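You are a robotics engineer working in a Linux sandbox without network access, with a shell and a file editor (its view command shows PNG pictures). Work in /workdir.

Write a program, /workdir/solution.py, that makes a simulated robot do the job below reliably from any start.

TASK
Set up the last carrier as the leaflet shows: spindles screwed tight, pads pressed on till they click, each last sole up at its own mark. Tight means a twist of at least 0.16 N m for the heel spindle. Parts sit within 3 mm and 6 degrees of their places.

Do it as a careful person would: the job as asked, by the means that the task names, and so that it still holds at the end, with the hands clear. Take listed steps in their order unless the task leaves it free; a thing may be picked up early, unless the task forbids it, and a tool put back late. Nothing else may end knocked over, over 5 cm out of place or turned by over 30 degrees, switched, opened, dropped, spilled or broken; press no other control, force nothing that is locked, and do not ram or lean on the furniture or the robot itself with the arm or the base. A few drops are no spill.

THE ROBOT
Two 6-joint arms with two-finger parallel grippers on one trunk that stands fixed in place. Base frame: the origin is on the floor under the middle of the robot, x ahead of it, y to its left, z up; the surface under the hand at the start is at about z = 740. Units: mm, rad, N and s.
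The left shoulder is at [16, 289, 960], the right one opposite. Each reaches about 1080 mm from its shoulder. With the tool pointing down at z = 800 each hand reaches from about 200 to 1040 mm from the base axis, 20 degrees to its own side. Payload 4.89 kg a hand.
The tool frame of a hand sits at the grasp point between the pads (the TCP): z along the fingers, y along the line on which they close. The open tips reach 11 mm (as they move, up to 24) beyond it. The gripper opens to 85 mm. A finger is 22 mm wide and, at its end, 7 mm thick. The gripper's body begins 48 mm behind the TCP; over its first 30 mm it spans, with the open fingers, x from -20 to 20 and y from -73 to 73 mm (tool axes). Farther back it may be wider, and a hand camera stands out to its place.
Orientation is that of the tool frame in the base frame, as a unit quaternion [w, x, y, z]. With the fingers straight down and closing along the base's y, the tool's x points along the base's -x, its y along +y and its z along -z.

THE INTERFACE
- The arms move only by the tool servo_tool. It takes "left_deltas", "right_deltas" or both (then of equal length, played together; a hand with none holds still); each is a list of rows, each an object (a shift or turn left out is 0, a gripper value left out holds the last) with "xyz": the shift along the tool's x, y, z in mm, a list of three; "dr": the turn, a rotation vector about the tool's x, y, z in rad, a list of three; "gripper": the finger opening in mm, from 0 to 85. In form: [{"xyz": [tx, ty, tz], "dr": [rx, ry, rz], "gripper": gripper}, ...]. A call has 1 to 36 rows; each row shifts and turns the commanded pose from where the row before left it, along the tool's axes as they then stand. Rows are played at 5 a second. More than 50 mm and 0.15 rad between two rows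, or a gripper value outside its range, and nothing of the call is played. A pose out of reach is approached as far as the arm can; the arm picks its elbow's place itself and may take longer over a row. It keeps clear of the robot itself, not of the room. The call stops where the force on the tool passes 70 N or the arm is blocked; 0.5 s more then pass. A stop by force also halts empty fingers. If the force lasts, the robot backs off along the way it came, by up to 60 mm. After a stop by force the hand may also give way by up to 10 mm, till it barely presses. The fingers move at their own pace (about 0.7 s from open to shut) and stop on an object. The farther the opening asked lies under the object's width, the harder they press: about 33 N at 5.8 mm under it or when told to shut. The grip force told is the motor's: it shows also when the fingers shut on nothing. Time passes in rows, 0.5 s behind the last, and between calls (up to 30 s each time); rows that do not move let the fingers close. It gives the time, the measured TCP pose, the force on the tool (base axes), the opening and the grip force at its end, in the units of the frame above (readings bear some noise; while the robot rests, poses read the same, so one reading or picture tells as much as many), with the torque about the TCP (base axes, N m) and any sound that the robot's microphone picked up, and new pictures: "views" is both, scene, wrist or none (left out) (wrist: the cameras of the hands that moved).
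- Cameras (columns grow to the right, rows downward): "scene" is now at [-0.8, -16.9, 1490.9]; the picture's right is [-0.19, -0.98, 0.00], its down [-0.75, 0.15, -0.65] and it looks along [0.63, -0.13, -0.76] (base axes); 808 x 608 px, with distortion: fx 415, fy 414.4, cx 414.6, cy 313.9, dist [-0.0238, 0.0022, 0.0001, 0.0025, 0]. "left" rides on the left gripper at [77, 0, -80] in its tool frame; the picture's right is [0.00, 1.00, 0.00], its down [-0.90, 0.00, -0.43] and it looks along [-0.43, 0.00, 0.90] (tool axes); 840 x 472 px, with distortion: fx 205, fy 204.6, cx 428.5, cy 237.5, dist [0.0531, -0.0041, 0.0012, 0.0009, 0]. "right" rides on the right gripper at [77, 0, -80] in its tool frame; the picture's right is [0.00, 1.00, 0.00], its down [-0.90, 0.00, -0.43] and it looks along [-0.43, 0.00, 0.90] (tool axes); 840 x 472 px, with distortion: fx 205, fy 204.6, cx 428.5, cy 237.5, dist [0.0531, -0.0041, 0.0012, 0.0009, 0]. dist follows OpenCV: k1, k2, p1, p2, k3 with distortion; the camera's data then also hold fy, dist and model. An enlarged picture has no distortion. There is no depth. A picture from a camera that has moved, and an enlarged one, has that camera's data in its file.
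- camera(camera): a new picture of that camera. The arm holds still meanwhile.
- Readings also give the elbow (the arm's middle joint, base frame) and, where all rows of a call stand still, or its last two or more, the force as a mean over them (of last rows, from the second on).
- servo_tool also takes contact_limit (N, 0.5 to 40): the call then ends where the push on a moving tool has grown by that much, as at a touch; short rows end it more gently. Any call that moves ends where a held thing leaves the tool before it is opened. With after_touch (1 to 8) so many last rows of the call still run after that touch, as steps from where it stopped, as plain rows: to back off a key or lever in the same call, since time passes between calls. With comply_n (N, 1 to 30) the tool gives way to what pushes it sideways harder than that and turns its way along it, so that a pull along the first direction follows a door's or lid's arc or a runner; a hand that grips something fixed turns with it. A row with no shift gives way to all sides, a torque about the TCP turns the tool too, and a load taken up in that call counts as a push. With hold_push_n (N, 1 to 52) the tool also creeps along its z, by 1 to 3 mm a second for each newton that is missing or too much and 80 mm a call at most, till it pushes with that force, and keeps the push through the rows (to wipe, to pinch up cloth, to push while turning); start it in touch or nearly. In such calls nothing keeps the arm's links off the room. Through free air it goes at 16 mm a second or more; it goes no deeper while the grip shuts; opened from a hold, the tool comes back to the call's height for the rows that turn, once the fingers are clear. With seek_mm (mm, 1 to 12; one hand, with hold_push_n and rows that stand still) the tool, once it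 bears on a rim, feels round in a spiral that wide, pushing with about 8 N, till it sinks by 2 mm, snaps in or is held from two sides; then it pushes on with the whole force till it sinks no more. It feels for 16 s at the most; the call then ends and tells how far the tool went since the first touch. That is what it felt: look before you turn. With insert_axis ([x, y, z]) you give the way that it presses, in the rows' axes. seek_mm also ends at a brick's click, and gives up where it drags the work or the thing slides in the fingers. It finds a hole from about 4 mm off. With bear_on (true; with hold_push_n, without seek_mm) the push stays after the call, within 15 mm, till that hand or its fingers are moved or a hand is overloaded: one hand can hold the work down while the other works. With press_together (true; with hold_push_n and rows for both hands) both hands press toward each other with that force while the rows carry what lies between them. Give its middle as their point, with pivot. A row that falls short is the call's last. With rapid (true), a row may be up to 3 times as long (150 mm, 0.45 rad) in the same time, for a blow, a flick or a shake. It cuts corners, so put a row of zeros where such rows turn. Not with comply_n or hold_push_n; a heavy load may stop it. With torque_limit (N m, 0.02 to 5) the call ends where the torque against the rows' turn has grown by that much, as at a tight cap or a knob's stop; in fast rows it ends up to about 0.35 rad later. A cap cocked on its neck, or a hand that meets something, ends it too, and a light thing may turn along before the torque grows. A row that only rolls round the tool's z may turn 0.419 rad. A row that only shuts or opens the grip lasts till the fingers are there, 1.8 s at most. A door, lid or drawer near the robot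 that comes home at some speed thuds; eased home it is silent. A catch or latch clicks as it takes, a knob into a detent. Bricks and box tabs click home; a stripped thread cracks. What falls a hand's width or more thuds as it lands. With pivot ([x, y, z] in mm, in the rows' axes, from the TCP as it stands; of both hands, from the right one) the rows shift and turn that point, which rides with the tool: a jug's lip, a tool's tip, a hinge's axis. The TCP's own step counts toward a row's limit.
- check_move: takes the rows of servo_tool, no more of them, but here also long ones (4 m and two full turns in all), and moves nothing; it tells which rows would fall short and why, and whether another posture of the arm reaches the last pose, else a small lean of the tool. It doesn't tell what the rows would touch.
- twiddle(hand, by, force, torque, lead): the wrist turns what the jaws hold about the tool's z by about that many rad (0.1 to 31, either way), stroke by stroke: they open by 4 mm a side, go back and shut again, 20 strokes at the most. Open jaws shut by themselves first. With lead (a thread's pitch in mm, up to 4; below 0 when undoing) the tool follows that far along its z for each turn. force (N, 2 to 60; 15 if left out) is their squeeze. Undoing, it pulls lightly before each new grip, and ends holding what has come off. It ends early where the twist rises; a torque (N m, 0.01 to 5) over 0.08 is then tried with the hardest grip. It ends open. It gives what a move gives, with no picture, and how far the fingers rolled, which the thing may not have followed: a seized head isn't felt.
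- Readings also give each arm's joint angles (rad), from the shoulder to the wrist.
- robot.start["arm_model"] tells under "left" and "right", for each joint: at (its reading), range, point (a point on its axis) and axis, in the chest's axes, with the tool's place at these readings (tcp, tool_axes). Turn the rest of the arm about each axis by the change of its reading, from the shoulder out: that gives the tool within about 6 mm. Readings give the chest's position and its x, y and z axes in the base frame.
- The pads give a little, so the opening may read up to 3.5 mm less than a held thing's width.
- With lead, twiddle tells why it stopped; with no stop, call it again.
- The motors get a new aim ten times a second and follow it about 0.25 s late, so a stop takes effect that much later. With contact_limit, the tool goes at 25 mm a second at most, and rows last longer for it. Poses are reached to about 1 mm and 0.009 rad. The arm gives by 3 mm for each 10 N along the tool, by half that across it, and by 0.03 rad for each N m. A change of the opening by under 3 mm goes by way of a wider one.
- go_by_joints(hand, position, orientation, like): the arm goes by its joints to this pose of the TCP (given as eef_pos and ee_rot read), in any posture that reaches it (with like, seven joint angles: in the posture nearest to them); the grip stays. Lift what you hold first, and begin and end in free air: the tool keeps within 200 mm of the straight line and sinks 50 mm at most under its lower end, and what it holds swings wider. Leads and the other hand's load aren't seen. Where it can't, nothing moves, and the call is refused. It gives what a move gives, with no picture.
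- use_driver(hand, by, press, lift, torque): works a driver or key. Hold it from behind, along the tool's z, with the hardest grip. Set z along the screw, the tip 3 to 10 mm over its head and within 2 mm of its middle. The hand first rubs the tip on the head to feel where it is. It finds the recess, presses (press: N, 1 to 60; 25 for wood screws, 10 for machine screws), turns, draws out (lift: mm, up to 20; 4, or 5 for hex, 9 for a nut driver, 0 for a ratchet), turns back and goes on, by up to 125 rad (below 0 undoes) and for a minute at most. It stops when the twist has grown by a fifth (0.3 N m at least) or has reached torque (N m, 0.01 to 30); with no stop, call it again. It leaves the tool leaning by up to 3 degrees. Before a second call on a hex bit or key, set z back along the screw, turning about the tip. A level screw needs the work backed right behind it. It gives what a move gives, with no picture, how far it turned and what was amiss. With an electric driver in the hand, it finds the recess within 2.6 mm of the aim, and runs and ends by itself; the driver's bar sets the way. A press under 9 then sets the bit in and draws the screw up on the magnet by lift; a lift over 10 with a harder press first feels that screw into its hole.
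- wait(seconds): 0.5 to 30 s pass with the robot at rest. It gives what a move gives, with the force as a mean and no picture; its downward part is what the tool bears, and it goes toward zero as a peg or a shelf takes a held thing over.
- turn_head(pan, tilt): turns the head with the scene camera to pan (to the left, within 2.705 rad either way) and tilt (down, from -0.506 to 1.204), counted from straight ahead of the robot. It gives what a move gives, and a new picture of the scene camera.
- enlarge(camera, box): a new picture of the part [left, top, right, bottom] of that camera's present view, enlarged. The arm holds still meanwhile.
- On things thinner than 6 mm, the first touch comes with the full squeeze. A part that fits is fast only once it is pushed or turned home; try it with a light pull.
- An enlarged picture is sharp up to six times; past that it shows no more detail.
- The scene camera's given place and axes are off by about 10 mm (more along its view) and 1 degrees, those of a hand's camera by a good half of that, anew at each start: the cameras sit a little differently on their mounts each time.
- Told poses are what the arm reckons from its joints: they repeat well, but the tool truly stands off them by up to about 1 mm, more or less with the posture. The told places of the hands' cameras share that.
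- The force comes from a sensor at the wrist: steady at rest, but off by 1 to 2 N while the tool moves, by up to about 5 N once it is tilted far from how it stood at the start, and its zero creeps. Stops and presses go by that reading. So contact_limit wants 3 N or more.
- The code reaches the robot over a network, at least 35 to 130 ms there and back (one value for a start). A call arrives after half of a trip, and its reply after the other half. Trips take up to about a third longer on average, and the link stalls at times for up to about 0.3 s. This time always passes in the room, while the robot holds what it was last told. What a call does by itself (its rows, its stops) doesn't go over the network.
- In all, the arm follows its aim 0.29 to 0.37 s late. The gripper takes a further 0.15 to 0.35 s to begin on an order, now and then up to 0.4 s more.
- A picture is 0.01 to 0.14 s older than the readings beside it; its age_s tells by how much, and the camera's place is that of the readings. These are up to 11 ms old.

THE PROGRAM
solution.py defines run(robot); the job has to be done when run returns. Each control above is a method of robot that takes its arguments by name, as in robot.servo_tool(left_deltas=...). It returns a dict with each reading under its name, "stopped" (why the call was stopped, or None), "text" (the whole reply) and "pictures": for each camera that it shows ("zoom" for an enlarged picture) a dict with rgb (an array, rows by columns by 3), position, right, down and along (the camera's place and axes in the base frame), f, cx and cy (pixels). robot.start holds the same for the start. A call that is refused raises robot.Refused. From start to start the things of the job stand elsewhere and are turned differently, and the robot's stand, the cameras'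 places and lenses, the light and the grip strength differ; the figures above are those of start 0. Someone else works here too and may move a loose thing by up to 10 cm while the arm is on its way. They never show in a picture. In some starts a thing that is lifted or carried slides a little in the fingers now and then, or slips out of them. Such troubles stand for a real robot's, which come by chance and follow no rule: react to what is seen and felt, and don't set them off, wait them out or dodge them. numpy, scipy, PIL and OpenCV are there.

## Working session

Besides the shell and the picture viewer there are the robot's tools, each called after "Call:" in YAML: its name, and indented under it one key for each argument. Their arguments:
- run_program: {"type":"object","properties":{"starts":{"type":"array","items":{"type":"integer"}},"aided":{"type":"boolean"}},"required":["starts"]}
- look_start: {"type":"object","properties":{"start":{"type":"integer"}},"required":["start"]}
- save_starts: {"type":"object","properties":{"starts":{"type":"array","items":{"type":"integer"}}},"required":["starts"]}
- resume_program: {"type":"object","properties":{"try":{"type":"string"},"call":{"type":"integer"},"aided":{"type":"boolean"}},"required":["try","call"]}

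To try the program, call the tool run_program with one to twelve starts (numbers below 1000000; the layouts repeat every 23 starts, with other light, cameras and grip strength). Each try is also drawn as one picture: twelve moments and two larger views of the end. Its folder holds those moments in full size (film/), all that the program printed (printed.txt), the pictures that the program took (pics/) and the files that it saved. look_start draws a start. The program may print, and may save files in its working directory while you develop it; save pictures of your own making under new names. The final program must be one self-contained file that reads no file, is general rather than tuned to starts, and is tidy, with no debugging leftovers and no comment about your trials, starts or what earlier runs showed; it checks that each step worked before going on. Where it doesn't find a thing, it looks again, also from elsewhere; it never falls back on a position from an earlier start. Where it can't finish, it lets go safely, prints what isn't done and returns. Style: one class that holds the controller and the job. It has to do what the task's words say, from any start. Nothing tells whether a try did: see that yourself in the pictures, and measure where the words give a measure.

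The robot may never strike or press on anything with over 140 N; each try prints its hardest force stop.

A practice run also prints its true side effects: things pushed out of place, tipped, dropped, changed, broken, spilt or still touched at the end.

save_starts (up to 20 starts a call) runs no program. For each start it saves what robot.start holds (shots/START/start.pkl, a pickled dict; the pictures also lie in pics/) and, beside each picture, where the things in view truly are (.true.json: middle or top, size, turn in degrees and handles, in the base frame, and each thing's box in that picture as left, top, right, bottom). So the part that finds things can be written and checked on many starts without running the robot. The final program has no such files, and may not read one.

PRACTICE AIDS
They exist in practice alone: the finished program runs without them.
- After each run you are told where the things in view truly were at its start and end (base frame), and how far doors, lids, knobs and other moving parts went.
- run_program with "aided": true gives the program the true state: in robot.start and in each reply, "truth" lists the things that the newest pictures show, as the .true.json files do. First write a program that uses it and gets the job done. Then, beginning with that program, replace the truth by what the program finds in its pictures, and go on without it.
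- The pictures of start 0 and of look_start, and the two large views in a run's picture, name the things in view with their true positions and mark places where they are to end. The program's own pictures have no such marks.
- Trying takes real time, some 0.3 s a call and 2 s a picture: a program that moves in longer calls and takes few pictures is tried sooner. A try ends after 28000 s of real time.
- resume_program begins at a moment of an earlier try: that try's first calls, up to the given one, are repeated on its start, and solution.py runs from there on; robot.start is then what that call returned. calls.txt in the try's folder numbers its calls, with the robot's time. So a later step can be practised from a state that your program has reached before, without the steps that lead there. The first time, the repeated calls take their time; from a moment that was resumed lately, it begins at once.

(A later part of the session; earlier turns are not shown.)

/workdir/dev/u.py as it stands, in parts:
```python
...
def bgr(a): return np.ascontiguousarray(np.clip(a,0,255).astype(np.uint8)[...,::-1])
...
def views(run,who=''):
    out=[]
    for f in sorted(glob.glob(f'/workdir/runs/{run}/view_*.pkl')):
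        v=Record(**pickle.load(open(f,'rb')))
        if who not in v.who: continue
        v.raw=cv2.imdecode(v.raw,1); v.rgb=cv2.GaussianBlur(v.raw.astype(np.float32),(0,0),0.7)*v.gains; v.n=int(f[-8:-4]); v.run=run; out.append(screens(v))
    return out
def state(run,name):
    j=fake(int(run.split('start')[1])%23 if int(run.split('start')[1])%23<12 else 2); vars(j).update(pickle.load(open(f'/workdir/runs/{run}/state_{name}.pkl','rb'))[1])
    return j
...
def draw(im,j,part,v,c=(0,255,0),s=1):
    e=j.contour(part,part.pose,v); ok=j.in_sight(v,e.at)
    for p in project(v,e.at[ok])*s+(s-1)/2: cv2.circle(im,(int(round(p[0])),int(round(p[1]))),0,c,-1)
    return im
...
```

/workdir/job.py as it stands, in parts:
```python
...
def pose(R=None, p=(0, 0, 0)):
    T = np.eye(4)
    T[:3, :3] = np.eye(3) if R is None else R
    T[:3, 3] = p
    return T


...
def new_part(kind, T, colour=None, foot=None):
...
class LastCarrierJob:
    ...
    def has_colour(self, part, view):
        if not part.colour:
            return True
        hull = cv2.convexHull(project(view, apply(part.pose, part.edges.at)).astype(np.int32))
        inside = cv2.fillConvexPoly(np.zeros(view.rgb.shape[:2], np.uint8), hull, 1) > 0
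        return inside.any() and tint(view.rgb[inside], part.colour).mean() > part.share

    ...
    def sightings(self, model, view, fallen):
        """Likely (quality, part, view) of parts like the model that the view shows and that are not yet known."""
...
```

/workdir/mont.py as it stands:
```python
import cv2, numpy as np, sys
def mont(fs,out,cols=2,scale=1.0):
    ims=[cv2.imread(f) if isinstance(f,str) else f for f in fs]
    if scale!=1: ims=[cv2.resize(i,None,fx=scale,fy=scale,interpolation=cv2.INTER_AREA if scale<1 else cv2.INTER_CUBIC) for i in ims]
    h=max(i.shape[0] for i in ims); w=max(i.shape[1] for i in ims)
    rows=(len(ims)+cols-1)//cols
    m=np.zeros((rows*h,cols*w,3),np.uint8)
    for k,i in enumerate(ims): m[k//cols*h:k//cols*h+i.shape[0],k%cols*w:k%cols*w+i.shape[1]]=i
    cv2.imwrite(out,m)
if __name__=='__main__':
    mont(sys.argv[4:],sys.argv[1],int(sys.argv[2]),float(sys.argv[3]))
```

Call:
run_program:
  starts: [0,1,2,3,5,7,9,10]
  aided: true

```text
start 0: the program ran to its end; ended at 1726 s after 738 calls; force stops 0; side effects: none; picture: runs/019_start0/film.png
truly, at the start (base frame, mm): carrier plate middle [760.0, -146.0, 763.0], turned -134.0 degrees; toe post middle [448.0, -204.0, 799.0], turned -134.0 degrees; left-foot yellow last middle [960.0, 51.0, 779.0], turned -52.0 degrees; toe post middle [406.0, -247.0, 799.0], turned -134.0 degrees; right-foot yellow last middle [476.0, -442.0, 779.0], turned -37.0 degrees; toe post middle [364.0, -290.0, 799.0], turned -134.0 degrees; left-foot blue last middle [1050.0, 144.0, 779.0], turned -52.0 degrees; toe post middle [322.0, -333.0, 799.0], turned -134.0 degrees; right-foot blue last middle [567.0, -349.0, 779.0], turned -37.0 degrees; lot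 tag middle [630.0, -18.0, 774.0], turned -134.0 degrees; heel spindle middle [938.0, 296.0, 800.0], turned -134.0 degrees; toe pad middle [760.0, 144.0, 757.0], turned 146.0 degrees; heel spindle middle [896.0, 253.0, 800.0], turned -134.0 degrees; toe pad middle [699.0, 83.0, 757.0], turned -12.0 degrees; heel spindle middle [854.0, 210.0, 800.0], turned -134.0 degrees; toe pad middle [488.0, -103.0, 754.0], turned -82.0 degrees
truly, at the end (base frame, mm): carrier plate middle [759.0, -146.0, 763.0], turned -134.0 degrees; toe post middle [924.0, -89.0, 791.0], turned -30.0 degrees; left-foot yellow last middle [879.0, -44.0, 840.0], turned -45.0 degrees; toe post middle [852.0, -163.0, 791.0], turned -135.0 degrees; right-foot yellow last middle [806.0, -120.0, 840.0], turned -45.0 degrees; toe post middle [779.0, -239.0, 791.0], turned -135.0 degrees; left-foot blue last middle [736.0, -195.0, 840.0], turned -44.0 degrees; toe post middle [706.0, -312.0, 791.0], turned -133.0 degrees; right-foot blue last middle [661.0, -273.0, 840.0], turned -46.0 degrees; lot tag middle [688.0, -78.0, 788.0], turned -134.0 degrees; heel spindle middle [613.0, -221.0, 792.0], turned -179.0 degrees; toe pad middle [852.0, -163.0, 832.0], turned 130.0 degrees; heel spindle middle [758.0, -72.0, 792.0], turned -124.0 degrees; toe pad middle [924.0, -89.0, 832.0], turned -42.0 degrees; heel spindle middle [685.0, -146.0, 792.0], turned -179.0 degrees; toe pad middle [706.0, -312.0, 832.0], turned -17.0 degrees
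[step 12 call 434: the post is not seen in its place]
[step 15 call 564: the left arm did not get to its goal]
The carrier is set up.
clock 1726 wall 2204

start 1: the program ran to its end; ended at 2601 s after 800 calls; force stops 0; side effects: none; picture: runs/019_start1/film.png
truly, at the start (base frame, mm): carrier plate middle [797.0, -33.0, 763.0], turned -135.0 degrees; toe post middle [484.0, -88.0, 799.0], turned -135.0 degrees; left-foot yellow last middle [998.0, 162.0, 779.0], turned -53.0 degrees; toe post middle [441.0, -130.0, 799.0], turned -135.0 degrees; right-foot yellow last middle [509.0, -326.0, 779.0], turned -37.0 degrees; toe post middle [399.0, -173.0, 799.0], turned -135.0 degrees; left-foot blue last middle [1090.0, 254.0, 779.0], turned -53.0 degrees; toe post middle [356.0, -215.0, 799.0], turned -135.0 degrees; right-foot blue last middle [602.0, -234.0, 779.0], turned -37.0 degrees; lot tag middle [668.0, 96.0, 774.0], turned -135.0 degrees; heel spindle middle [979.0, 407.0, 800.0], turned -135.0 degrees; toe pad middle [810.0, 242.0, 757.0], turned 56.0 degrees; heel spindle middle [936.0, 365.0, 800.0], turned -135.0 degrees; toe pad middle [737.0, 106.0, 757.0], turned -18.0 degrees; heel spindle middle [894.0, 322.0, 800.0], turned -135.0 degrees; toe pad middle [633.0, 51.0, 757.0], turned 104.0 degrees
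truly, at the end (base frame, mm): carrier plate middle [796.0, -33.0, 763.0], turned -135.0 degrees; toe post middle [888.0, -51.0, 791.0], turned -135.0 degrees; left-foot yellow last middle [998.0, 162.0, 779.0], turned -53.0 degrees; toe post middle [815.0, -125.0, 791.0], turned -151.0 degrees; right-foot yellow last middle [847.0, -9.0, 857.0], turned -46.0 degrees; toe post middle [742.0, -199.0, 791.0], turned -150.0 degrees; left-foot blue last middle [1089.0, 254.0, 779.0], turned -53.0 degrees; right-foot blue last middle [601.0, -234.0, 779.0], turned -37.0 degrees; lot tag middle [726.0, 37.0, 788.0], turned -135.0 degrees; heel spindle middle [649.0, -106.0, 792.0], turned -54.0 degrees; toe pad middle [742.0, -199.0, 832.0], turned -4.0 degrees; heel spindle middle [796.0, 41.0, 792.0], turned -102.0 degrees; toe pad middle [962.0, 23.0, 832.0], turned -4.0 degrees; heel spindle middle [722.0, -33.0, 792.0], turned -144.0 degrees; toe pad middle [888.0, -51.0, 832.0], turned 90.0 degrees; heel spindle middle [869.0, 115.0, 792.0], turned 143.0 degrees
[step 14 call 500: the last does not go down on its spindle]
[step 14 call 552: a last was not found again]
[step 14 call 600: a last was not found again]
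[step 14 call 648: a last was not found again]
[step 14 call 696: a last was not found again]
[step 14 call 744: a last was not found again]
[step 14 call 792: a last was not found again]
Stopped because a last was not found again. Not done: last 1, last 2, last 3, last 4.
clock 2601 wall 3223

start 2: the program ran to its end; ended at 1283 s after 522 calls; force stops 0; side effects: none; picture: runs/019_start2/film.png
truly, at the start (base frame, mm): carrier plate middle [690.0, -68.0, 763.0], turned -135.0 degrees; toe post middle [378.0, -123.0, 799.0], turned -135.0 degrees; left-foot yellow last middle [892.0, 127.0, 779.0], turned -53.0 degrees; toe post middle [335.0, -166.0, 799.0], turned -135.0 degrees; right-foot yellow last middle [403.0, -362.0, 779.0], turned -37.0 degrees; toe post middle [293.0, -208.0, 799.0], turned -135.0 degrees; left-foot blue last middle [984.0, 218.0, 779.0], turned -53.0 degrees; toe post middle [250.0, -250.0, 799.0], turned -135.0 degrees; right-foot blue last middle [496.0, -269.0, 779.0], turned -37.0 degrees; lot tag middle [561.0, 61.0, 774.0], turned -135.0 degrees; heel spindle middle [873.0, 372.0, 800.0], turned -135.0 degrees; toe pad middle [660.0, 206.0, 757.0], turned 66.0 degrees; heel spindle middle [830.0, 329.0, 800.0], turned -135.0 degrees; toe pad middle [681.0, 148.0, 757.0], turned 176.0 degrees; heel spindle middle [788.0, 287.0, 800.0], turned -135.0 degrees; toe pad middle [536.0, 4.0, 757.0], turned 124.0 degrees
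truly, at the end (base frame, mm): carrier plate middle [690.0, -68.0, 763.0], turned -135.0 degrees; toe post middle [709.0, -160.0, 791.0], turned -120.0 degrees; left-foot yellow last middle [892.0, 127.0, 779.0], turned -53.0 degrees; toe post middle [855.0, -13.0, 791.0], turned -105.0 degrees; right-foot yellow last middle [403.0, -361.0, 779.0], turned -37.0 degrees; toe post middle [783.0, -87.0, 791.0], turned -104.0 degrees; left-foot blue last middle [983.0, 219.0, 779.0], turned -53.0 degrees; toe post middle [250.0, -250.0, 799.0], turned -135.0 degrees; right-foot blue last middle [495.0, -269.0, 779.0], turned -37.0 degrees; lot tag middle [561.0, 61.0, 774.0], turned -135.0 degrees; heel spindle middle [689.0, 6.0, 792.0], turned -160.0 degrees; toe pad middle [660.0, 206.0, 757.0], turned 66.0 degrees; heel spindle middle [762.0, 79.0, 792.0], turned -159.0 degrees; toe pad middle [681.0, 148.0, 757.0], turned 176.0 degrees; heel spindle middle [616.0, -68.0, 792.0], turned -140.0 degrees; toe pad middle [536.0, 4.0, 757.0], turned 124.0 degrees
[step 8 call 497: no post can be brought there]
[step 8 call 501: no post can be brought there]
[step 8 call 504: no post can be brought there]
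[step 8 call 507: no post can be brought there]
[step 8 call 510: no post can be brought there]
[step 8 call 513: no post can be brought there]
[step 8 call 516: no post can be brought there]
Stopped because no post can be brought there. Not done: toe post 4, toe pad 1, toe pad 2, toe pad 3, toe pad 4, lot tag, last 1, last 2, last 3, last 4.
clock 1283 wall 2810

start 3: the program ran to its end; ended at 689 s after 291 calls; force stops 0; side effects: none; picture: runs/019_start3/film.png
truly, at the start (base frame, mm): carrier plate middle [832.0, -68.0, 763.0], turned -135.0 degrees; toe post middle [519.0, -123.0, 799.0], turned -135.0 degrees; left-foot yellow last middle [1033.0, 127.0, 779.0], turned -53.0 degrees; toe post middle [477.0, -166.0, 799.0], turned -135.0 degrees; right-foot yellow last middle [545.0, -362.0, 779.0], turned -37.0 degrees; toe post middle [434.0, -208.0, 799.0], turned -135.0 degrees; left-foot blue last middle [1125.0, 218.0, 779.0], turned -53.0 degrees; toe post middle [392.0, -250.0, 799.0], turned -135.0 degrees; right-foot blue last middle [637.0, -269.0, 779.0], turned -37.0 degrees; lot tag middle [703.0, 61.0, 774.0], turned -135.0 degrees; heel spindle middle [1014.0, 372.0, 800.0], turned -135.0 degrees; toe pad middle [868.0, 189.0, 757.0], turned -20.0 degrees; heel spindle middle [972.0, 329.0, 800.0], turned -135.0 degrees; toe pad middle [728.0, 114.0, 757.0], turned -30.0 degrees; heel spindle middle [929.0, 287.0, 800.0], turned -135.0 degrees; toe pad middle [663.0, 22.0, 757.0], turned 76.0 degrees
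truly, at the end (base frame, mm): carrier plate middle [831.0, -68.0, 763.0], turned -135.0 degrees; toe post middle [519.0, -123.0, 799.0], turned -135.0 degrees; left-foot yellow last middle [1033.0, 127.0, 779.0], turned -53.0 degrees; toe post middle [477.0, -166.0, 799.0], turned -135.0 degrees; right-foot yellow last middle [545.0, -362.0, 779.0], turned -37.0 degrees; toe post middle [434.0, -208.0, 799.0], turned -135.0 degrees; left-foot blue last middle [1125.0, 218.0, 779.0], turned -53.0 degrees; toe post middle [392.0, -250.0, 799.0], turned -135.0 degrees; right-foot blue last middle [637.0, -269.0, 779.0], turned -37.0 degrees; lot tag middle [703.0, 61.0, 774.0], turned -135.0 degrees; heel spindle middle [1014.0, 371.0, 800.0], turned -135.0 degrees; toe pad middle [868.0, 189.0, 757.0], turned -20.0 degrees; heel spindle middle [757.0, -68.0, 792.0], turned -61.0 degrees; toe pad middle [728.0, 114.0, 757.0], turned -30.0 degrees; heel spindle middle [904.0, 79.0, 792.0], turned -72.0 degrees; toe pad middle [663.0, 22.0, 757.0], turned 76.0 degrees
[step 4 call 262: the left arm was stopped: stopped in row 7 (left hand): the held thing left the tool; the commanded pose is no]
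[step 4 call 269: no spindle can be brought there]
[step 4 call 272: no spindle can be brought there]
[step 4 call 275: no spindle can be brought there]
[step 4 call 278: no spindle can be brought there]
[step 4 call 281: no spindle can be brought there]
[step 4 call 284: no spindle can be brought there]
Stopped because no spindle can be brought there. Not done: heel spindle 4, toe post 1, toe post 2, toe post 3, toe post 4, toe pad 1, toe pad 2, toe pad 3, toe pad 4, lot tag, last 1, last 2, last 3, last 4.
clock 689 wall 1094

start 5: the program ran to its end; ended at 2943 s after 735 calls; force stops 0; side effects: none; picture: runs/019_start5/film.png
truly, at the start (base frame, mm): carrier plate middle [797.0, -104.0, 763.0], turned -135.0 degrees; toe post middle [484.0, -158.0, 799.0], turned -135.0 degrees; left-foot yellow last middle [998.0, 91.0, 779.0], turned -53.0 degrees; toe post middle [441.0, -201.0, 799.0], turned -135.0 degrees; right-foot yellow last middle [509.0, -397.0, 779.0], turned -37.0 degrees; toe post middle [399.0, -243.0, 799.0], turned -135.0 degrees; left-foot blue last middle [1090.0, 183.0, 779.0], turned -53.0 degrees; toe post middle [356.0, -286.0, 799.0], turned -135.0 degrees; right-foot blue last middle [602.0, -305.0, 779.0], turned -37.0 degrees; lot tag middle [668.0, 25.0, 774.0], turned -135.0 degrees; heel spindle middle [979.0, 336.0, 800.0], turned -135.0 degrees; toe pad middle [809.0, 134.0, 757.0], turned -81.0 degrees; heel spindle middle [936.0, 294.0, 800.0], turned -135.0 degrees; toe pad middle [737.0, 96.0, 757.0], turned -97.0 degrees; heel spindle middle [894.0, 252.0, 800.0], turned -135.0 degrees; toe pad middle [557.0, -48.0, 757.0], turned -128.0 degrees
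truly, at the end (base frame, mm): carrier plate middle [796.0, -104.0, 763.0], turned -135.0 degrees; toe post middle [962.0, -49.0, 791.0], turned -150.0 degrees; left-foot yellow last middle [998.0, 92.0, 779.0], turned -53.0 degrees; toe post middle [888.0, -122.0, 791.0], turned -134.0 degrees; right-foot yellow last middle [509.0, -397.0, 779.0], turned -37.0 degrees; toe post middle [815.0, -196.0, 791.0], turned -134.0 degrees; left-foot blue last middle [1089.0, 183.0, 779.0], turned -53.0 degrees; toe post middle [356.0, -286.0, 799.0], turned -135.0 degrees; right-foot blue last middle [601.0, -305.0, 779.0], turned -37.0 degrees; lot tag middle [668.0, 25.0, 774.0], turned -135.0 degrees; heel spindle middle [648.0, -177.0, 792.0], turned -39.0 degrees; toe pad middle [809.0, 134.0, 757.0], turned -81.0 degrees; heel spindle middle [722.0, -103.0, 792.0], turned -114.0 degrees; toe pad middle [737.0, 96.0, 757.0], turned -97.0 degrees; heel spindle middle [869.0, 44.0, 792.0], turned -101.0 degrees; toe pad middle [557.0, -48.0, 757.0], turned -128.0 degrees
[step 6 call 539: no post can be brought there]
[step 6 call 670: no post can be brought there]
[step 8 call 710: no post can be brought there]
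[step 8 call 714: no post can be brought there]
[step 8 call 717: no post can be brought there]
[step 8 call 720: no post can be brought there]
[step 8 call 723: no post can be brought there]
[step 8 call 726: no post can be brought there]
[step 8 call 729: no post can be brought there]
Stopped because no post can be brought there. Not done: toe post 4, toe pad 1, toe pad 2, toe pad 3, toe pad 4, lot tag, last 1, last 2, last 3, last 4.
clock 2943 wall 5469

start 7: the program ran to its end; ended at 1633 s after 686 calls; force stops 0; side effects: none; picture: runs/019_start7/film.png
truly, at the start (base frame, mm): carrier plate middle [486.0, 490.0, 763.0], turned -90.0 degrees; toe post middle [304.0, 230.0, 799.0], turned -90.0 degrees; left-foot yellow last middle [491.0, 770.0, 779.0], turned -8.0 degrees; toe post middle [304.0, 170.0, 799.0], turned -90.0 degrees; right-foot yellow last middle [491.0, 80.0, 779.0], turned 8.0 degrees; toe post middle [304.0, 110.0, 799.0], turned -90.0 degrees; left-foot blue last middle [491.0, 900.0, 779.0], turned -8.0 degrees; toe post middle [304.0, 50.0, 799.0], turned -90.0 degrees; right-foot blue last middle [491.0, 210.0, 779.0], turned 8.0 degrees; lot tag middle [304.0, 490.0, 774.0], turned -90.0 degrees; heel spindle middle [304.0, 930.0, 800.0], turned -90.0 degrees; toe pad middle [290.0, 649.0, 757.0], turned -64.0 degrees; heel spindle middle [304.0, 870.0, 800.0], turned -90.0 degrees; toe pad middle [285.0, 597.0, 757.0], turned 175.0 degrees; heel spindle middle [304.0, 810.0, 800.0], turned -90.0 degrees; toe pad middle [289.0, 353.0, 757.0], turned -36.0 degrees
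truly, at the end (base frame, mm): carrier plate middle [486.0, 490.0, 763.0], turned -90.0 degrees; toe post middle [564.0, 334.0, 791.0], turned -105.0 degrees; left-foot yellow last middle [501.0, 647.0, 840.0], turned 0.0 degrees; toe post middle [565.0, 438.0, 791.0], turned -45.0 degrees; right-foot yellow last middle [501.0, 541.0, 840.0], turned 0.0 degrees; toe post middle [564.0, 542.0, 791.0], turned -30.0 degrees; left-foot blue last middle [505.0, 439.0, 840.0], turned 0.0 degrees; toe post middle [565.0, 646.0, 791.0], turned -15.0 degrees; right-foot blue last middle [504.0, 334.0, 840.0], turned 0.0 degrees; lot tag middle [387.0, 491.0, 788.0], turned -90.0 degrees; heel spindle middle [434.0, 646.0, 792.0], turned -118.0 degrees; toe pad middle [565.0, 646.0, 832.0], turned -86.0 degrees; heel spindle middle [433.0, 438.0, 792.0], turned -128.0 degrees; toe pad middle [564.0, 542.0, 832.0], turned 145.0 degrees; heel spindle middle [433.0, 542.0, 792.0], turned -113.0 degrees; toe pad middle [564.0, 334.0, 832.0], turned -51.0 degrees
[step 15 call 555: the right arm did not get to its goal]
The carrier is set up.
clock 1633 wall 2178

start 9: the program ran to its end; ended at 1405 s after 611 calls; force stops 0; side effects: none; picture: runs/019_start9/film.png
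truly, at the start (base frame, mm): carrier plate middle [726.0, -104.0, 763.0], turned -135.0 degrees; toe post middle [413.0, -158.0, 799.0], turned -135.0 degrees; left-foot yellow last middle [927.0, 91.0, 779.0], turned -53.0 degrees; toe post middle [370.0, -201.0, 799.0], turned -135.0 degrees; right-foot yellow last middle [439.0, -397.0, 779.0], turned -37.0 degrees; toe post middle [328.0, -243.0, 799.0], turned -135.0 degrees; left-foot blue last middle [1019.0, 183.0, 779.0], turned -53.0 degrees; toe post middle [286.0, -286.0, 799.0], turned -135.0 degrees; right-foot blue last middle [531.0, -305.0, 779.0], turned -37.0 degrees; lot tag middle [597.0, 25.0, 774.0], turned -135.0 degrees; heel spindle middle [908.0, 336.0, 800.0], turned -135.0 degrees; toe pad middle [724.0, 153.0, 757.0], turned -135.0 degrees; heel spindle middle [866.0, 294.0, 800.0], turned -135.0 degrees; toe pad middle [581.0, 70.0, 754.0], turned 107.0 degrees; heel spindle middle [823.0, 252.0, 800.0], turned -135.0 degrees; toe pad middle [561.0, -68.0, 757.0], turned 106.0 degrees
truly, at the end (base frame, mm): carrier plate middle [725.0, -103.0, 763.0], turned -135.0 degrees; toe post middle [891.0, -48.0, 791.0], turned -136.0 degrees; left-foot yellow last middle [927.0, 92.0, 779.0], turned -53.0 degrees; toe post middle [817.0, -122.0, 791.0], turned -134.0 degrees; right-foot yellow last middle [438.0, -397.0, 779.0], turned -37.0 degrees; toe post middle [744.0, -195.0, 791.0], turned -135.0 degrees; left-foot blue last middle [1019.0, 183.0, 779.0], turned -53.0 degrees; toe post middle [671.0, -269.0, 791.0], turned 31.0 degrees; right-foot blue last middle [530.0, -304.0, 779.0], turned -37.0 degrees; lot tag middle [597.0, 25.0, 774.0], turned -135.0 degrees; heel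 spindle middle [725.0, -29.0, 792.0], turned -54.0 degrees; toe pad middle [891.0, -48.0, 832.0], turned -150.0 degrees; heel spindle middle [799.0, 44.0, 792.0], turned -41.0 degrees; toe pad middle [744.0, -195.0, 832.0], turned 66.0 degrees; heel spindle middle [651.0, -103.0, 792.0], turned -71.0 degrees; toe pad middle [817.0, -122.0, 832.0], turned 94.0 degrees
[step 12 call 505: the pad does not go in]
[step 12 call 533: the pad did not click]
[step 12 call 549: the pad did not click]
[step 12 call 563: the pad did not click]
[step 12 call 577: the pad did not click]
[step 12 call 591: the pad did not click]
[step 12 call 605: the pad did not click]
Stopped because the pad did not click. Not done: toe pad 4, lot tag, last 1, last 2, last 3, last 4.
clock 1405 wall 1912

start 10: the program ran to its end; ended at 1520 s after 841 calls; force stops 0; side effects: none; picture: runs/019_start10/film.png
truly, at the start (base frame, mm): carrier plate middle [832.0, -68.0, 763.0], turned -135.0 degrees; toe post middle [519.0, -123.0, 799.0], turned -135.0 degrees; left-foot yellow last middle [1033.0, 127.0, 779.0], turned -53.0 degrees; toe post middle [477.0, -166.0, 799.0], turned -135.0 degrees; right-foot yellow last middle [545.0, -362.0, 779.0], turned -37.0 degrees; toe post middle [434.0, -208.0, 799.0], turned -135.0 degrees; left-foot blue last middle [1125.0, 218.0, 779.0], turned -53.0 degrees; toe post middle [392.0, -250.0, 799.0], turned -135.0 degrees; right-foot blue last middle [637.0, -269.0, 779.0], turned -37.0 degrees; lot tag middle [703.0, 61.0, 774.0], turned -135.0 degrees; heel spindle middle [1014.0, 372.0, 800.0], turned -135.0 degrees; toe pad middle [776.0, 153.0, 757.0], turned -143.0 degrees; heel spindle middle [972.0,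 329.0, 800.0], turned -135.0 degrees; toe pad middle [781.0, 84.0, 757.0], turned 168.0 degrees; heel spindle middle [929.0, 287.0, 800.0], turned -135.0 degrees; toe pad middle [614.0, -36.0, 757.0], turned -51.0 degrees
truly, at the end (base frame, mm): carrier plate middle [832.0, -69.0, 763.0], turned -135.0 degrees; toe post middle [519.0, -123.0, 799.0], turned -135.0 degrees; left-foot yellow last middle [1033.0, 127.0, 779.0], turned -53.0 degrees; toe post middle [477.0, -166.0, 799.0], turned -135.0 degrees; right-foot yellow last middle [544.0, -361.0, 779.0], turned -37.0 degrees; toe post middle [434.0, -208.0, 799.0], turned -135.0 degrees; left-foot blue last middle [1125.0, 219.0, 779.0], turned -53.0 degrees; toe post middle [392.0, -251.0, 799.0], turned -135.0 degrees; right-foot blue last middle [637.0, -269.0, 779.0], turned -37.0 degrees; lot tag middle [703.0, 61.0, 774.0], turned -135.0 degrees; heel spindle middle [684.0, -142.0, 792.0], turned -11.0 degrees; toe pad middle [776.0, 153.0, 757.0], turned -143.0 degrees; heel spindle middle [758.0, -68.0, 792.0], turned -52.0 degrees; toe pad middle [781.0, 84.0, 757.0], turned 168.0 degrees; heel spindle middle [831.0, 5.0, 792.0], turned -38.0 degrees; toe pad middle [615.0, -36.0, 757.0], turned -51.0 degrees
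[step 4 call 414: the spindle does not get tight]
[step 4 call 558: the spindle does not get tight]
[step 4 call 700: the spindle does not get tight]
[step 4 call 800: the spindle is not between the fingers]
[step 4 call 812: the spindle is not between the fingers]
[step 4 call 823: the spindle is not between the fingers]
[step 4 call 834: the spindle is not between the fingers]
Stopped because the spindle is not between the fingers. Not done: heel spindle 4, toe post 1, toe post 2, toe post 3, toe post 4, toe pad 1, toe pad 2, toe pad 3, toe pad 4, lot tag, last 1, last 2, last 3, last 4.
clock 1520 wall 2014
```

```bash
cd /workdir && ls runs | tail -9 && cp -r src /tmp/src_run019 && ./lg 019_start2 470 500 | tail -32; grep -A14 TROUBLE runs/019_start2/log.txt | head -20
```

```text
018_start2
019_start0
019_start1
019_start10
019_start2
019_start3
019_start5
019_start7
019_start9
 fit settle pad 0.95 [-145.48 -159.43 -12] moved [-0.15 0.65 0] [0 0 0]
 fit settle pad 0.94 [-171.38 -215.27 -12] moved [0.98 0.11 0] [0 0 0]
 fit settle tag 0.96 [0.7 -182 2] moved [-0.2 0.84 0] [0 0 0.02]
484 travel/move l 18 [-344.4 -86.5 305.7] F [0.6 -0.6 0.2] w 85.3 0.0
485 look left bench_views/view_from_above
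486 travel/move l 8 [-118.8 -175.5 304.9] F [0.8 -0.8 -0.1] w 85.3 0.0
487 look left bench_views/view_from_above
488 travel/move l 26 [118.7 -101.4 306.7] F [0.3 -0.4 0] w 85.3 0.1
489 look left bench_views/view_from_above
490 travel/move l 8 [344.9 -14.2 307.2] F [0.7 -0.5 0.5] w 85.3 0.0
491 look left bench_views/view_from_above
 fit settle pad 0.95 [-146.32 -158.6 -12] moved [-0.98 1.48 0] [0 0 0]
 fit settle pad 0.95 [-172.37 -214.98 -12] moved [0 0.4 0] [0 0 0]
FOUND [137.24 -96.06 8] [0 0 1]
492 travel/move l 10 [136.5 -96.2 119.7] F [0.5 -0.7 -0.4] w 36.0 0.1
493 look left approach/view_of
 fit settle post 0.18 [138.32 -98.42 8] moved [1.08 -2.36 0] [0 0 0]
SEARCH post [137.24 -96.06 8]
494 travel/move l 6 [136.2 -54.3 247.6] F [0.1 -0.9 0.4] w 85.3 0.0
495 look left <genexpr>/view_from_above
 fit settle pad 1.00 [215.99 -196.89 -12] moved [0.12 0.12 0] [0 0 0]
 fit settle pad 0.99 [58.23 -160.96 -12] moved [0.38 0.04 0] [0 0 0]
 fit settle tag 0.91 [1.43 -182.22 2] moved [0.53 0.62 0] [0 0 0.02]
496 travel/move l 10 [100.0 -74.6 246.4] F [0.5 -0.6 0.1] w 85.3 0.0
497 look left <genexpr>/view_from_above
 fit settle pad 0.99 [58.16 -160.9 -12] moved [0.32 0.1 0] [0 0 0]
 fit settle tag 0.96 [1.39 -182.25 2] moved [0.49 0.59 0] [0 0 0.02]
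FOUND [198.42 210.3 8] [0 0 1]
TROUBLE Traceback (most recent call last):
498 free_hands/fingers l 2 [100.0 -74.6 246.4] F [0.6 -0.3 -0.3] w 85.3 0.1
499 travel/move l 22 [-353.3 -657.4 359.7] F [0.5 -1.1 -0.4] w 85.3 0.1
500 travel/move r 31 [-1.6 32.5 338.7] F [0.6 -1.3 0.3] w 85.3 0.0
 1221.2 TROUBLE Traceback (most recent call last):
  File "solution.py", line 1898, in g
    try: return f(*a)
                ~^^^^
  File "solution.py", line 1471, in set_post
    hand, _ = self.fetch('post', hole.pose)
              ~~~~~~~~~~^^^^^^^^^^^^^^^^^^^
  File "solution.py", line 1354, in fetch
    raise RuntimeError(f'no {kind} can be brought there')
RuntimeError: no post can be brought there

 1229.9 498 take_stock/free_hands/fingers l 2  [100.05 -74.59 246.4 ] F [ 0.6 -0.3 -0.3] M [0.07 0.1  0.01] w 85.3 0.1
 1235.2 499 park/travel/move l 22  [-353.26 -657.36  359.7 ] F [ 0.5 -1.1 -0.4] M [-0.01  0.07 -0.01] w 85.3 0.1
 1242.2 500 view_from_above/travel/move r 31  [ -1.64  32.48 338.66] F [ 0.6 -1.3  0.3] M [ 0.18  0.13 -0.01] w 85.3 0.0
 1242.2 501 look right follow_plate/view_from_above
--
 1242.2 TROUBLE Traceback (most recent call last):
  File "solution.py", line 1898, in g
    try: return f(*a)
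                ~^^^^
```

```bash
cd /workdir && ./lg 019_start2 0 500 'fit settle post|SEARCH|FOUND|approach/view|SAVED' | sed -n '5,24p'; echo; ./lg 019_start5 0 700 'fit settle post|SEARCH|FOUND|SAVED' | sed -n '5,24p'
```

```text
SAVED 2 at call 173
175 look left approach/view_of
SAVED 3 at call 245
247 look left approach/view_of
SAVED 4 at call 403
405 look left approach/view_of
 fit settle post 0.15 [136.31 -98.06 8] moved [2.34 -2.25 0] [0 0 0]
SEARCH post [133.97 -95.81 8]
 fit settle post 0.89 [259.19 -182.72 8] moved [0.1 0.26 0] [0 0 0]
 fit settle post 0.94 [319.28 -182.75 8] moved [0.3 0.18 0] [0 0 0]
FOUND [34.55 -101.7 10] [-1 0.01 0]
419 look left approach/view_of
 fit settle post 0.90 [320.06 -184.11 8] moved [1.08 -1.18 0] [0 0 0]
SAVED 5 at call 433
435 look left approach/view_of
 fit settle post 0.86 [379.93 -184.54 8] moved [0.45 -1.66 0] [0 0 0]
SAVED 6 at call 449
451 look left approach/view_of
 fit settle post 0.88 [259.86 -183.92 8] moved [0.77 -0.95 0] [0 0 0]
SAVED 7 at call 465

SAVED 4 at call 394
 fit settle post 0.90 [262.13 -182.92 8] moved [2.82 -0.58 0] [0 0 0]
SAVED 5 at call 411
 fit settle post 0.15 [137.76 -85.58 8] moved [0.88 1.14 0] [0 0 0]
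SEARCH post [136.88 -86.72 8]
 fit settle post 0.95 [378.43 -181.51 8] moved [-0.79 0.67 0] [0 0 0]
 fit settle post 0.94 [318.94 -181.57 8] moved [-0.12 0.68 0] [0 0 0]
FOUND [137.26 -96.26 8] [0 0 1]
 fit settle post 0.18 [139.29 -97.88 8] moved [2.02 -1.61 0] [0 0 0]
SEARCH post [137.26 -96.26 8]
 fit settle post 0.91 [318.14 -181.75 8] moved [-0.92 0.51 0] [0 0 0]
FOUND [137.42 -96.31 8] [0 0 1]
 fit settle post 0.16 [139.57 -97.9 8] moved [2.15 -1.59 0] [0 0 0]
SEARCH post [137.42 -96.31 8]
 fit settle post 0.93 [318.23 -182.07 8] moved [-0.83 0.18 0] [0 0 0]
FOUND [137.24 -96.22 8] [0 0 1]
 fit settle post 0.09 [137.35 -97.91 8] moved [0.12 -1.69 0] [0 0 0]
SEARCH post [137.24 -96.22 8]
 fit settle post 0.91 [318.57 -181.87 8] moved [-0.49 0.39 0] [0 0 0]
FOUND [137.13 -95.76 8] [0 0 1]
```

```bash
cd /workdir && ./lg 019_start3 252 269 | cut -c1-230
```

```text
252 screw_home/tighten l 2 [52.2 -52.7 32.1] F [-0.1 -0.2 0.7] w 27.7 42.9
253 tighten/fingers l 2 [52.2 -52.7 32.1] F [-0.1 -0.2 0.3] w 36.9 0.1
254 rise/move l 5 [52.5 -52.7 104.8] F [-0.8 -0.6 0.6] w 36.9 0.0
255 look left confirm/view_of
 fit seen_at spindle 0.76 [52.95 -53.18 0] moved [0.59 -0.2 0] [0 0 0]
SAVED 3 at call 255
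256 travel/move l 17 [-439.2 -184.7 120.3] F [-1 -0.7 1.6] w 41.4 0.0
257 look left approach/view_of
 fit settle spindle 0.75 [-439.6 -182.1 8] moved [0.04 0.08 0] [0 0 0]
258 approach/move l 5 [-438.9 -186.3 85.4] F [-1.4 -0.5 1.9] w 41.4 0.1
259 pick/feel l 10 {7} [-439.4 -185.1 37.6] F [-0.9 -0.4 1.3] w 41.4 0.0
260 pick/move l 3 [-439.3 -185.2 37.8] F [-1.4 -0.4 1.5] w 41.4 0.1
261 take/fingers l 2 [-439.5 -185.3 37.9] F [-1.6 -1.1 1.7] w 27.7 42.8
262 rise/move l 7 [-439.1 -185 72.7] F [-1.3 -0.5 0.5] w 15.6 0.0 stopped in row 7 (left hand): the held thing left the tool; the commanded pose is now the measured one
TROUBLE Traceback (most recent call last):
263 free_hands/fingers l 2 [-439.1 -185 72.6] F [-1.5 -0.8 1] w 15.6 0.0
264 free_hands/fingers l 2 [-439.1 -185 72.6] F [-1.7 -0.6 0.8] w 31.9 0.1
265 take_stock/free_hands l 16 {15} [-438.8 -184.7 151.9] F [-1.3 -0.4 0.4] w 31.9 0.0
266 travel/move l 14 [-0.1 -72.2 330.1] F [-0.8 -0.2 0.5] w 84.7 0.1
267 look left follow_plate/view_from_above
 fit follow_plate plate 0.96 [0.87 -0.55 0] moved [0.87 -0.55 0] [0 0 0]
SEARCH spindle [-439.74 -182.05 42.9]
268 travel/move l 14 [-419.5 -272.8 228.9] F [-1.2 -0.2 0.8] w 84.7 0.1
269 look left <genexpr>/view_from_above
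 fit settle pad 0.95 [-206.9 -156.1 -12] moved [-0.49 0.01 0] [0 0 0]
FOUND [-212.11 -101.86 14] [1 -0.04 0]
TROUBLE Traceback (most recent call last):
```

```bash
cd /workdir/dev && cat > f1.py <<'EOF'
from u import *
import time
def show(run,n,kind,fallen,st):
    j=state(run,st); v=[v for v in views(run) if v.n==n][0]
    m=new_part(kind,np.eye(4)); j.parts=[p for p in j.parts if p.kind!=kind or p.placed]
    im=bgr(v.rgb); t=time.time()
    for q,p,_ in j.sightings(m,v,fallen):
        print(run,n,kind,f'{q:.2f}',p.pose[:3,3],p.pose[:3,2],j.has_colour(p,v))
        if q>0.5: draw(im,j,p,v)
    print(time.time()-t); return im
if __name__=='__main__':
    print([(v.n,v.who[:12]) for v in views('019_start2')][:16])
    a=show('019_start3',269,'spindle',False,'3')
    ns=[v.n for v in views('019_start2','bench') if v.n<60] or [v.n for v in views('019_start2') if v.n<60 and 'above' in v.who]
    print(ns)
    b=show('019_start2',ns[2],'post',False,'0'); c=show('019_start2',ns[3],'post',False,'0')
    cv2.imwrite('/tmp/a.png',np.vstack([a,b,c]))
EOF
python3 f1.py
```

```text
[(5, 'find_plate/p'), (8, 'prepare/cali'), (10, 'prepare/cali'), (12, 'prepare/cali'), (14, 'prepare/cali'), (17, 'prepare/cali'), (19, 'prepare/cali'), (21, 'prepare/cali'), (23, 'prepare/cali'), (26, 'bench_views/'), (28, 'bench_views/'), (30, 'bench_views/'), (32, 'bench_views/'), (34, 'approach/vie'), (41, 'set_spindle/'), (113, 'confirm/view')]
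019_start3 269 spindle 0.58 [-438.82 -181.69    8.  ] [ 0. -0.  1.] True
1.4596531391143799
[26, 28, 30, 32]
019_start2 30 post 0.88 [ 318.91 -182.93    8.  ] [-0.  0.  1.] True
019_start2 30 post 0.88 [ 259.07 -182.93    8.  ] [-0.  0.  1.] True
019_start2 30 post 0.94 [ 379.14 -182.88    8.  ] [-0.  0.  1.] True
019_start2 30 post 0.53 [ 140.56 -106.52    8.  ] [-0. -0.  1.] True
019_start2 30 post 0.43 [-112.63 -107.68    8.  ] [-0. -0.  1.] True
019_start2 30 post 0.39 [  74.67 -104.41    8.  ] [-0. -0.  1.] True
019_start2 30 post 0.46 [ -29.92 -108.18    8.  ] [ 0. -0.  1.] True
4.34354567527771
019_start2 32 post 0.45 [584.45  28.38   8.  ] [ 0. -0.  1.] True
019_start2 32 post 0.51 [200.55 -97.19   8.  ] [0. 0. 1.] True
019_start2 32 post 0.40 [121.67 -97.14   8.  ] [0. 0. 1.] True
019_start2 32 post 0.59 [ 377.55 -173.15    8.  ] [0. 0. 1.] True
3.361921787261963
```

View /tmp/a.png

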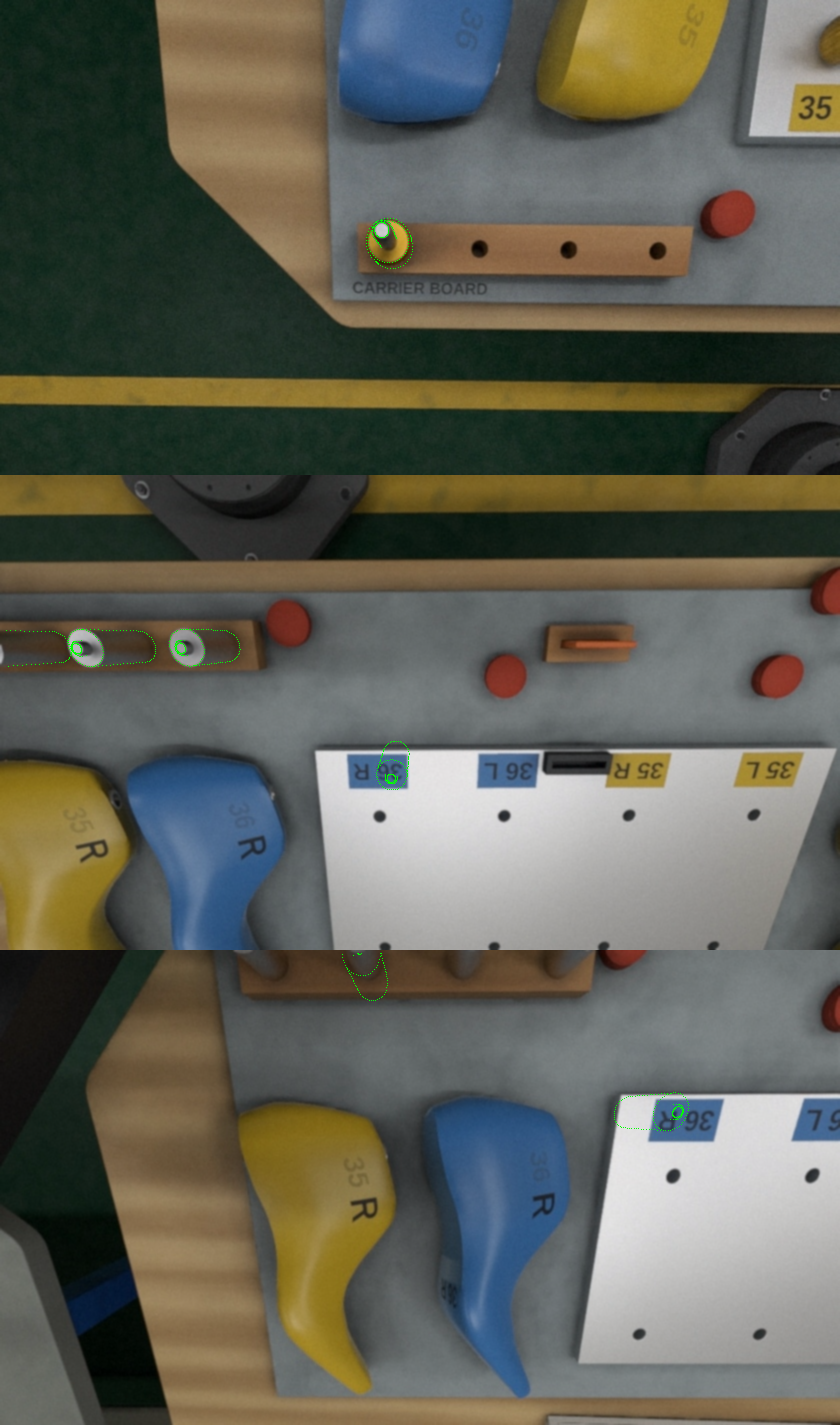

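```bash
cd /workdir && ./lg 019_start1 470 508 '!fingers|look' m | cut -c1-210 | tail -36
```

```text
470 rise/move r 9 [426.9 24.7 79.3] F [0.6 0.6 -5.2] M [0.01 0.06 -0.03] w 58.9 25.1
471 travel/move r 17 [341.9 -27.5 234.7] F [2.7 1.3 -2.6] M [0.3 -0.08 -0.53] w 58.9 25.9
472 travel/move l 25 [293.1 -58.1 313.9] F [0.1 -0.7 0.2] M [0.1 -0.06 0.05] w 75.9 0.1
 sight measure_last last 0.83 in tool [21.04 16.2 14.05] moved [1.35 1.71 3.09] [0.04 0.03 -0.01]
475 pass_last/move l 5 [298.5 -57.2 277.2] F [-0.1 -0.7 0.2] M [0.15 -0.02 0.05] w 75.9 0.1
476 pass_last/feel l 9 {6} [304.0 -56.3 236.8] F [0.1 -0.3 0.5] M [0.04 0.02 0.05] w 75.9 0.0
479 pass_last/move r 9 [331.0 61.5 235.0] F [2.5 0.9 2.6] M [0.2 0.06 -0.47] w 70.4 0.1 the right wrist leant on something, up to 6 N
 sight measure_last last 0.82 in tool [-24.96 1.8 28.01] moved [-0.54 0.31 0.05] [-0.01 -0.01 0.01]
483 travel/move r 22 [1007.5 170.4 357.9] F [1 0 -0.7] M [-0.04 0.02 -0.01] w 85.1 0.0
484 travel/move l 11 [-51.2 -11.2 187.0] F [-0.6 -0.1 0.2] M [0.02 -0.04 0.01] w 63.9 26.0
 sight check_hold last 0.68 in tool [-25.03 1.5 27.68] moved [-0.07 -0.3 -0.33] [0 0 0]
 sight check_hold last 0.73 in tool [-24.29 1.73 27.46] moved [0.66 -0.07 -0.54] [-0.01 -0.01 0]
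486 line_up/move l 3 [-51.3 -12.4 187.4] F [-0.4 -0.6 0.4] M [0 -0.06 0.01] w 63.9 25.4
487 line_up/feel l 8 {6} [-50.2 -11.0 152.0] F [-0.1 -0.1 0.4] M [-0.03 -0.03 0.02] w 63.9 26.0
488 insert/move l 4 [-51.3 -11.7 149.8] F [-0.5 -0.6 0.5] M [0.02 -0.04 0.03] w 63.9 25.5
489 insert/feel l 25 {4} [-52.1 -10.8 140.4] F [-1.8 1.1 0.8] M [0.13 0.16 -0.04] w 63.9 25.7 TOUCH8 
490 insert/seek l 3 {'hold_push_n': 10, 'seek_mm': 6} [-54.4 2.5 120.3] F [-1.4 5.3 6.2] M [0.05 0.01 0.03] w 63.9 25.8 the left tool went since the first touch: [10.5, -6.1, -18.4] stopped in row 3 (left hand)
491 press/feel l 13 {15} [-54.6 2.5 120.1] F [0.9 -2.8 1.7] M [0.13 0.01 0.07] w 63.9 26.0 TOUCH7 
493 rise/move l 5 [-54.2 3.7 180.4] F [-0.4 -0.3 0.8] M [0.06 -0.08 0.02] w 76.4 0.1
494 press_on/move l 4 [-52.9 -54.7 182.8] F [0.9 0.3 5.1] M [0.07 -0.07 0.03] w 0.0 21.0
495 press_on/move l 3 [-54.0 -54.2 182.2] F [2 -1.8 21.6] M [-0.09 -0.2 -0.03] w 0.0 20.6
496 press_on/feel l 25 {12} [-54.6 -54.2 181.5] F [1 -1.1 3.9] M [0 -0.08 0.05] w 0.0 21.2 TOUCH5 
497 press_on/feel l 25 {20} [-54.5 -54.7 181.0] F [0.1 -0.7 2.4] M [0.05 -0.13 0] w 0.0 20.7 TOUCH8 
498 press_on/feel l 25 {32} [-55.6 -54.3 179.7] F [0.6 -1.7 3.9] M [0.04 -0.06 0.02] w 0.0 21.0 TOUCH12 
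499 press_on/move l 3 [-53.1 -54.2 179.3] F [-0.6 -2.6 13.9] M [-0.08 -0.15 -0.03] w 0.0 21.3
TROUBLE Traceback (most recent call last):
502 travel/move l 26 [0.2 -69.8 322.7] F [-0.6 -0.3 0] M [0.03 -0.07 0.02] w 85.1 0.0
 fit follow_plate plate 0.74 [0.15 -0.42 0] moved [0.15 -0.42 0] [0 0 0]
504 travel/move l 36 [7.0 -23.1 257.7] F [-0.1 0.1 0.3] M [-0.03 -0.04 0.03] w 85.1 0.1
505 travel/move l 6 [8.4 -18.3 250.1] F [-0.4 -0.1 0.2] M [0.04 -0.08 0.03] w 85.1 0.1
 fit seen_at last 0.71 [-55.33 17.56 89.98] moved [-2.58 0.68 11] [-0.02 -0.03 -0.02]
SEARCH last [-52.72 16.84 79]
507 travel/move l 36 [-47.4 -22.4 247.6] F [-0.1 -0.1 0.1] M [0.04 -0.02 0.04] w 85.1 0.1
508 travel/move l 6 [-52.6 -24.1 247.4] F [-0.4 -0.2 -0.1] M [0.06 -0.08 0.03] w 85.1 0.0
```

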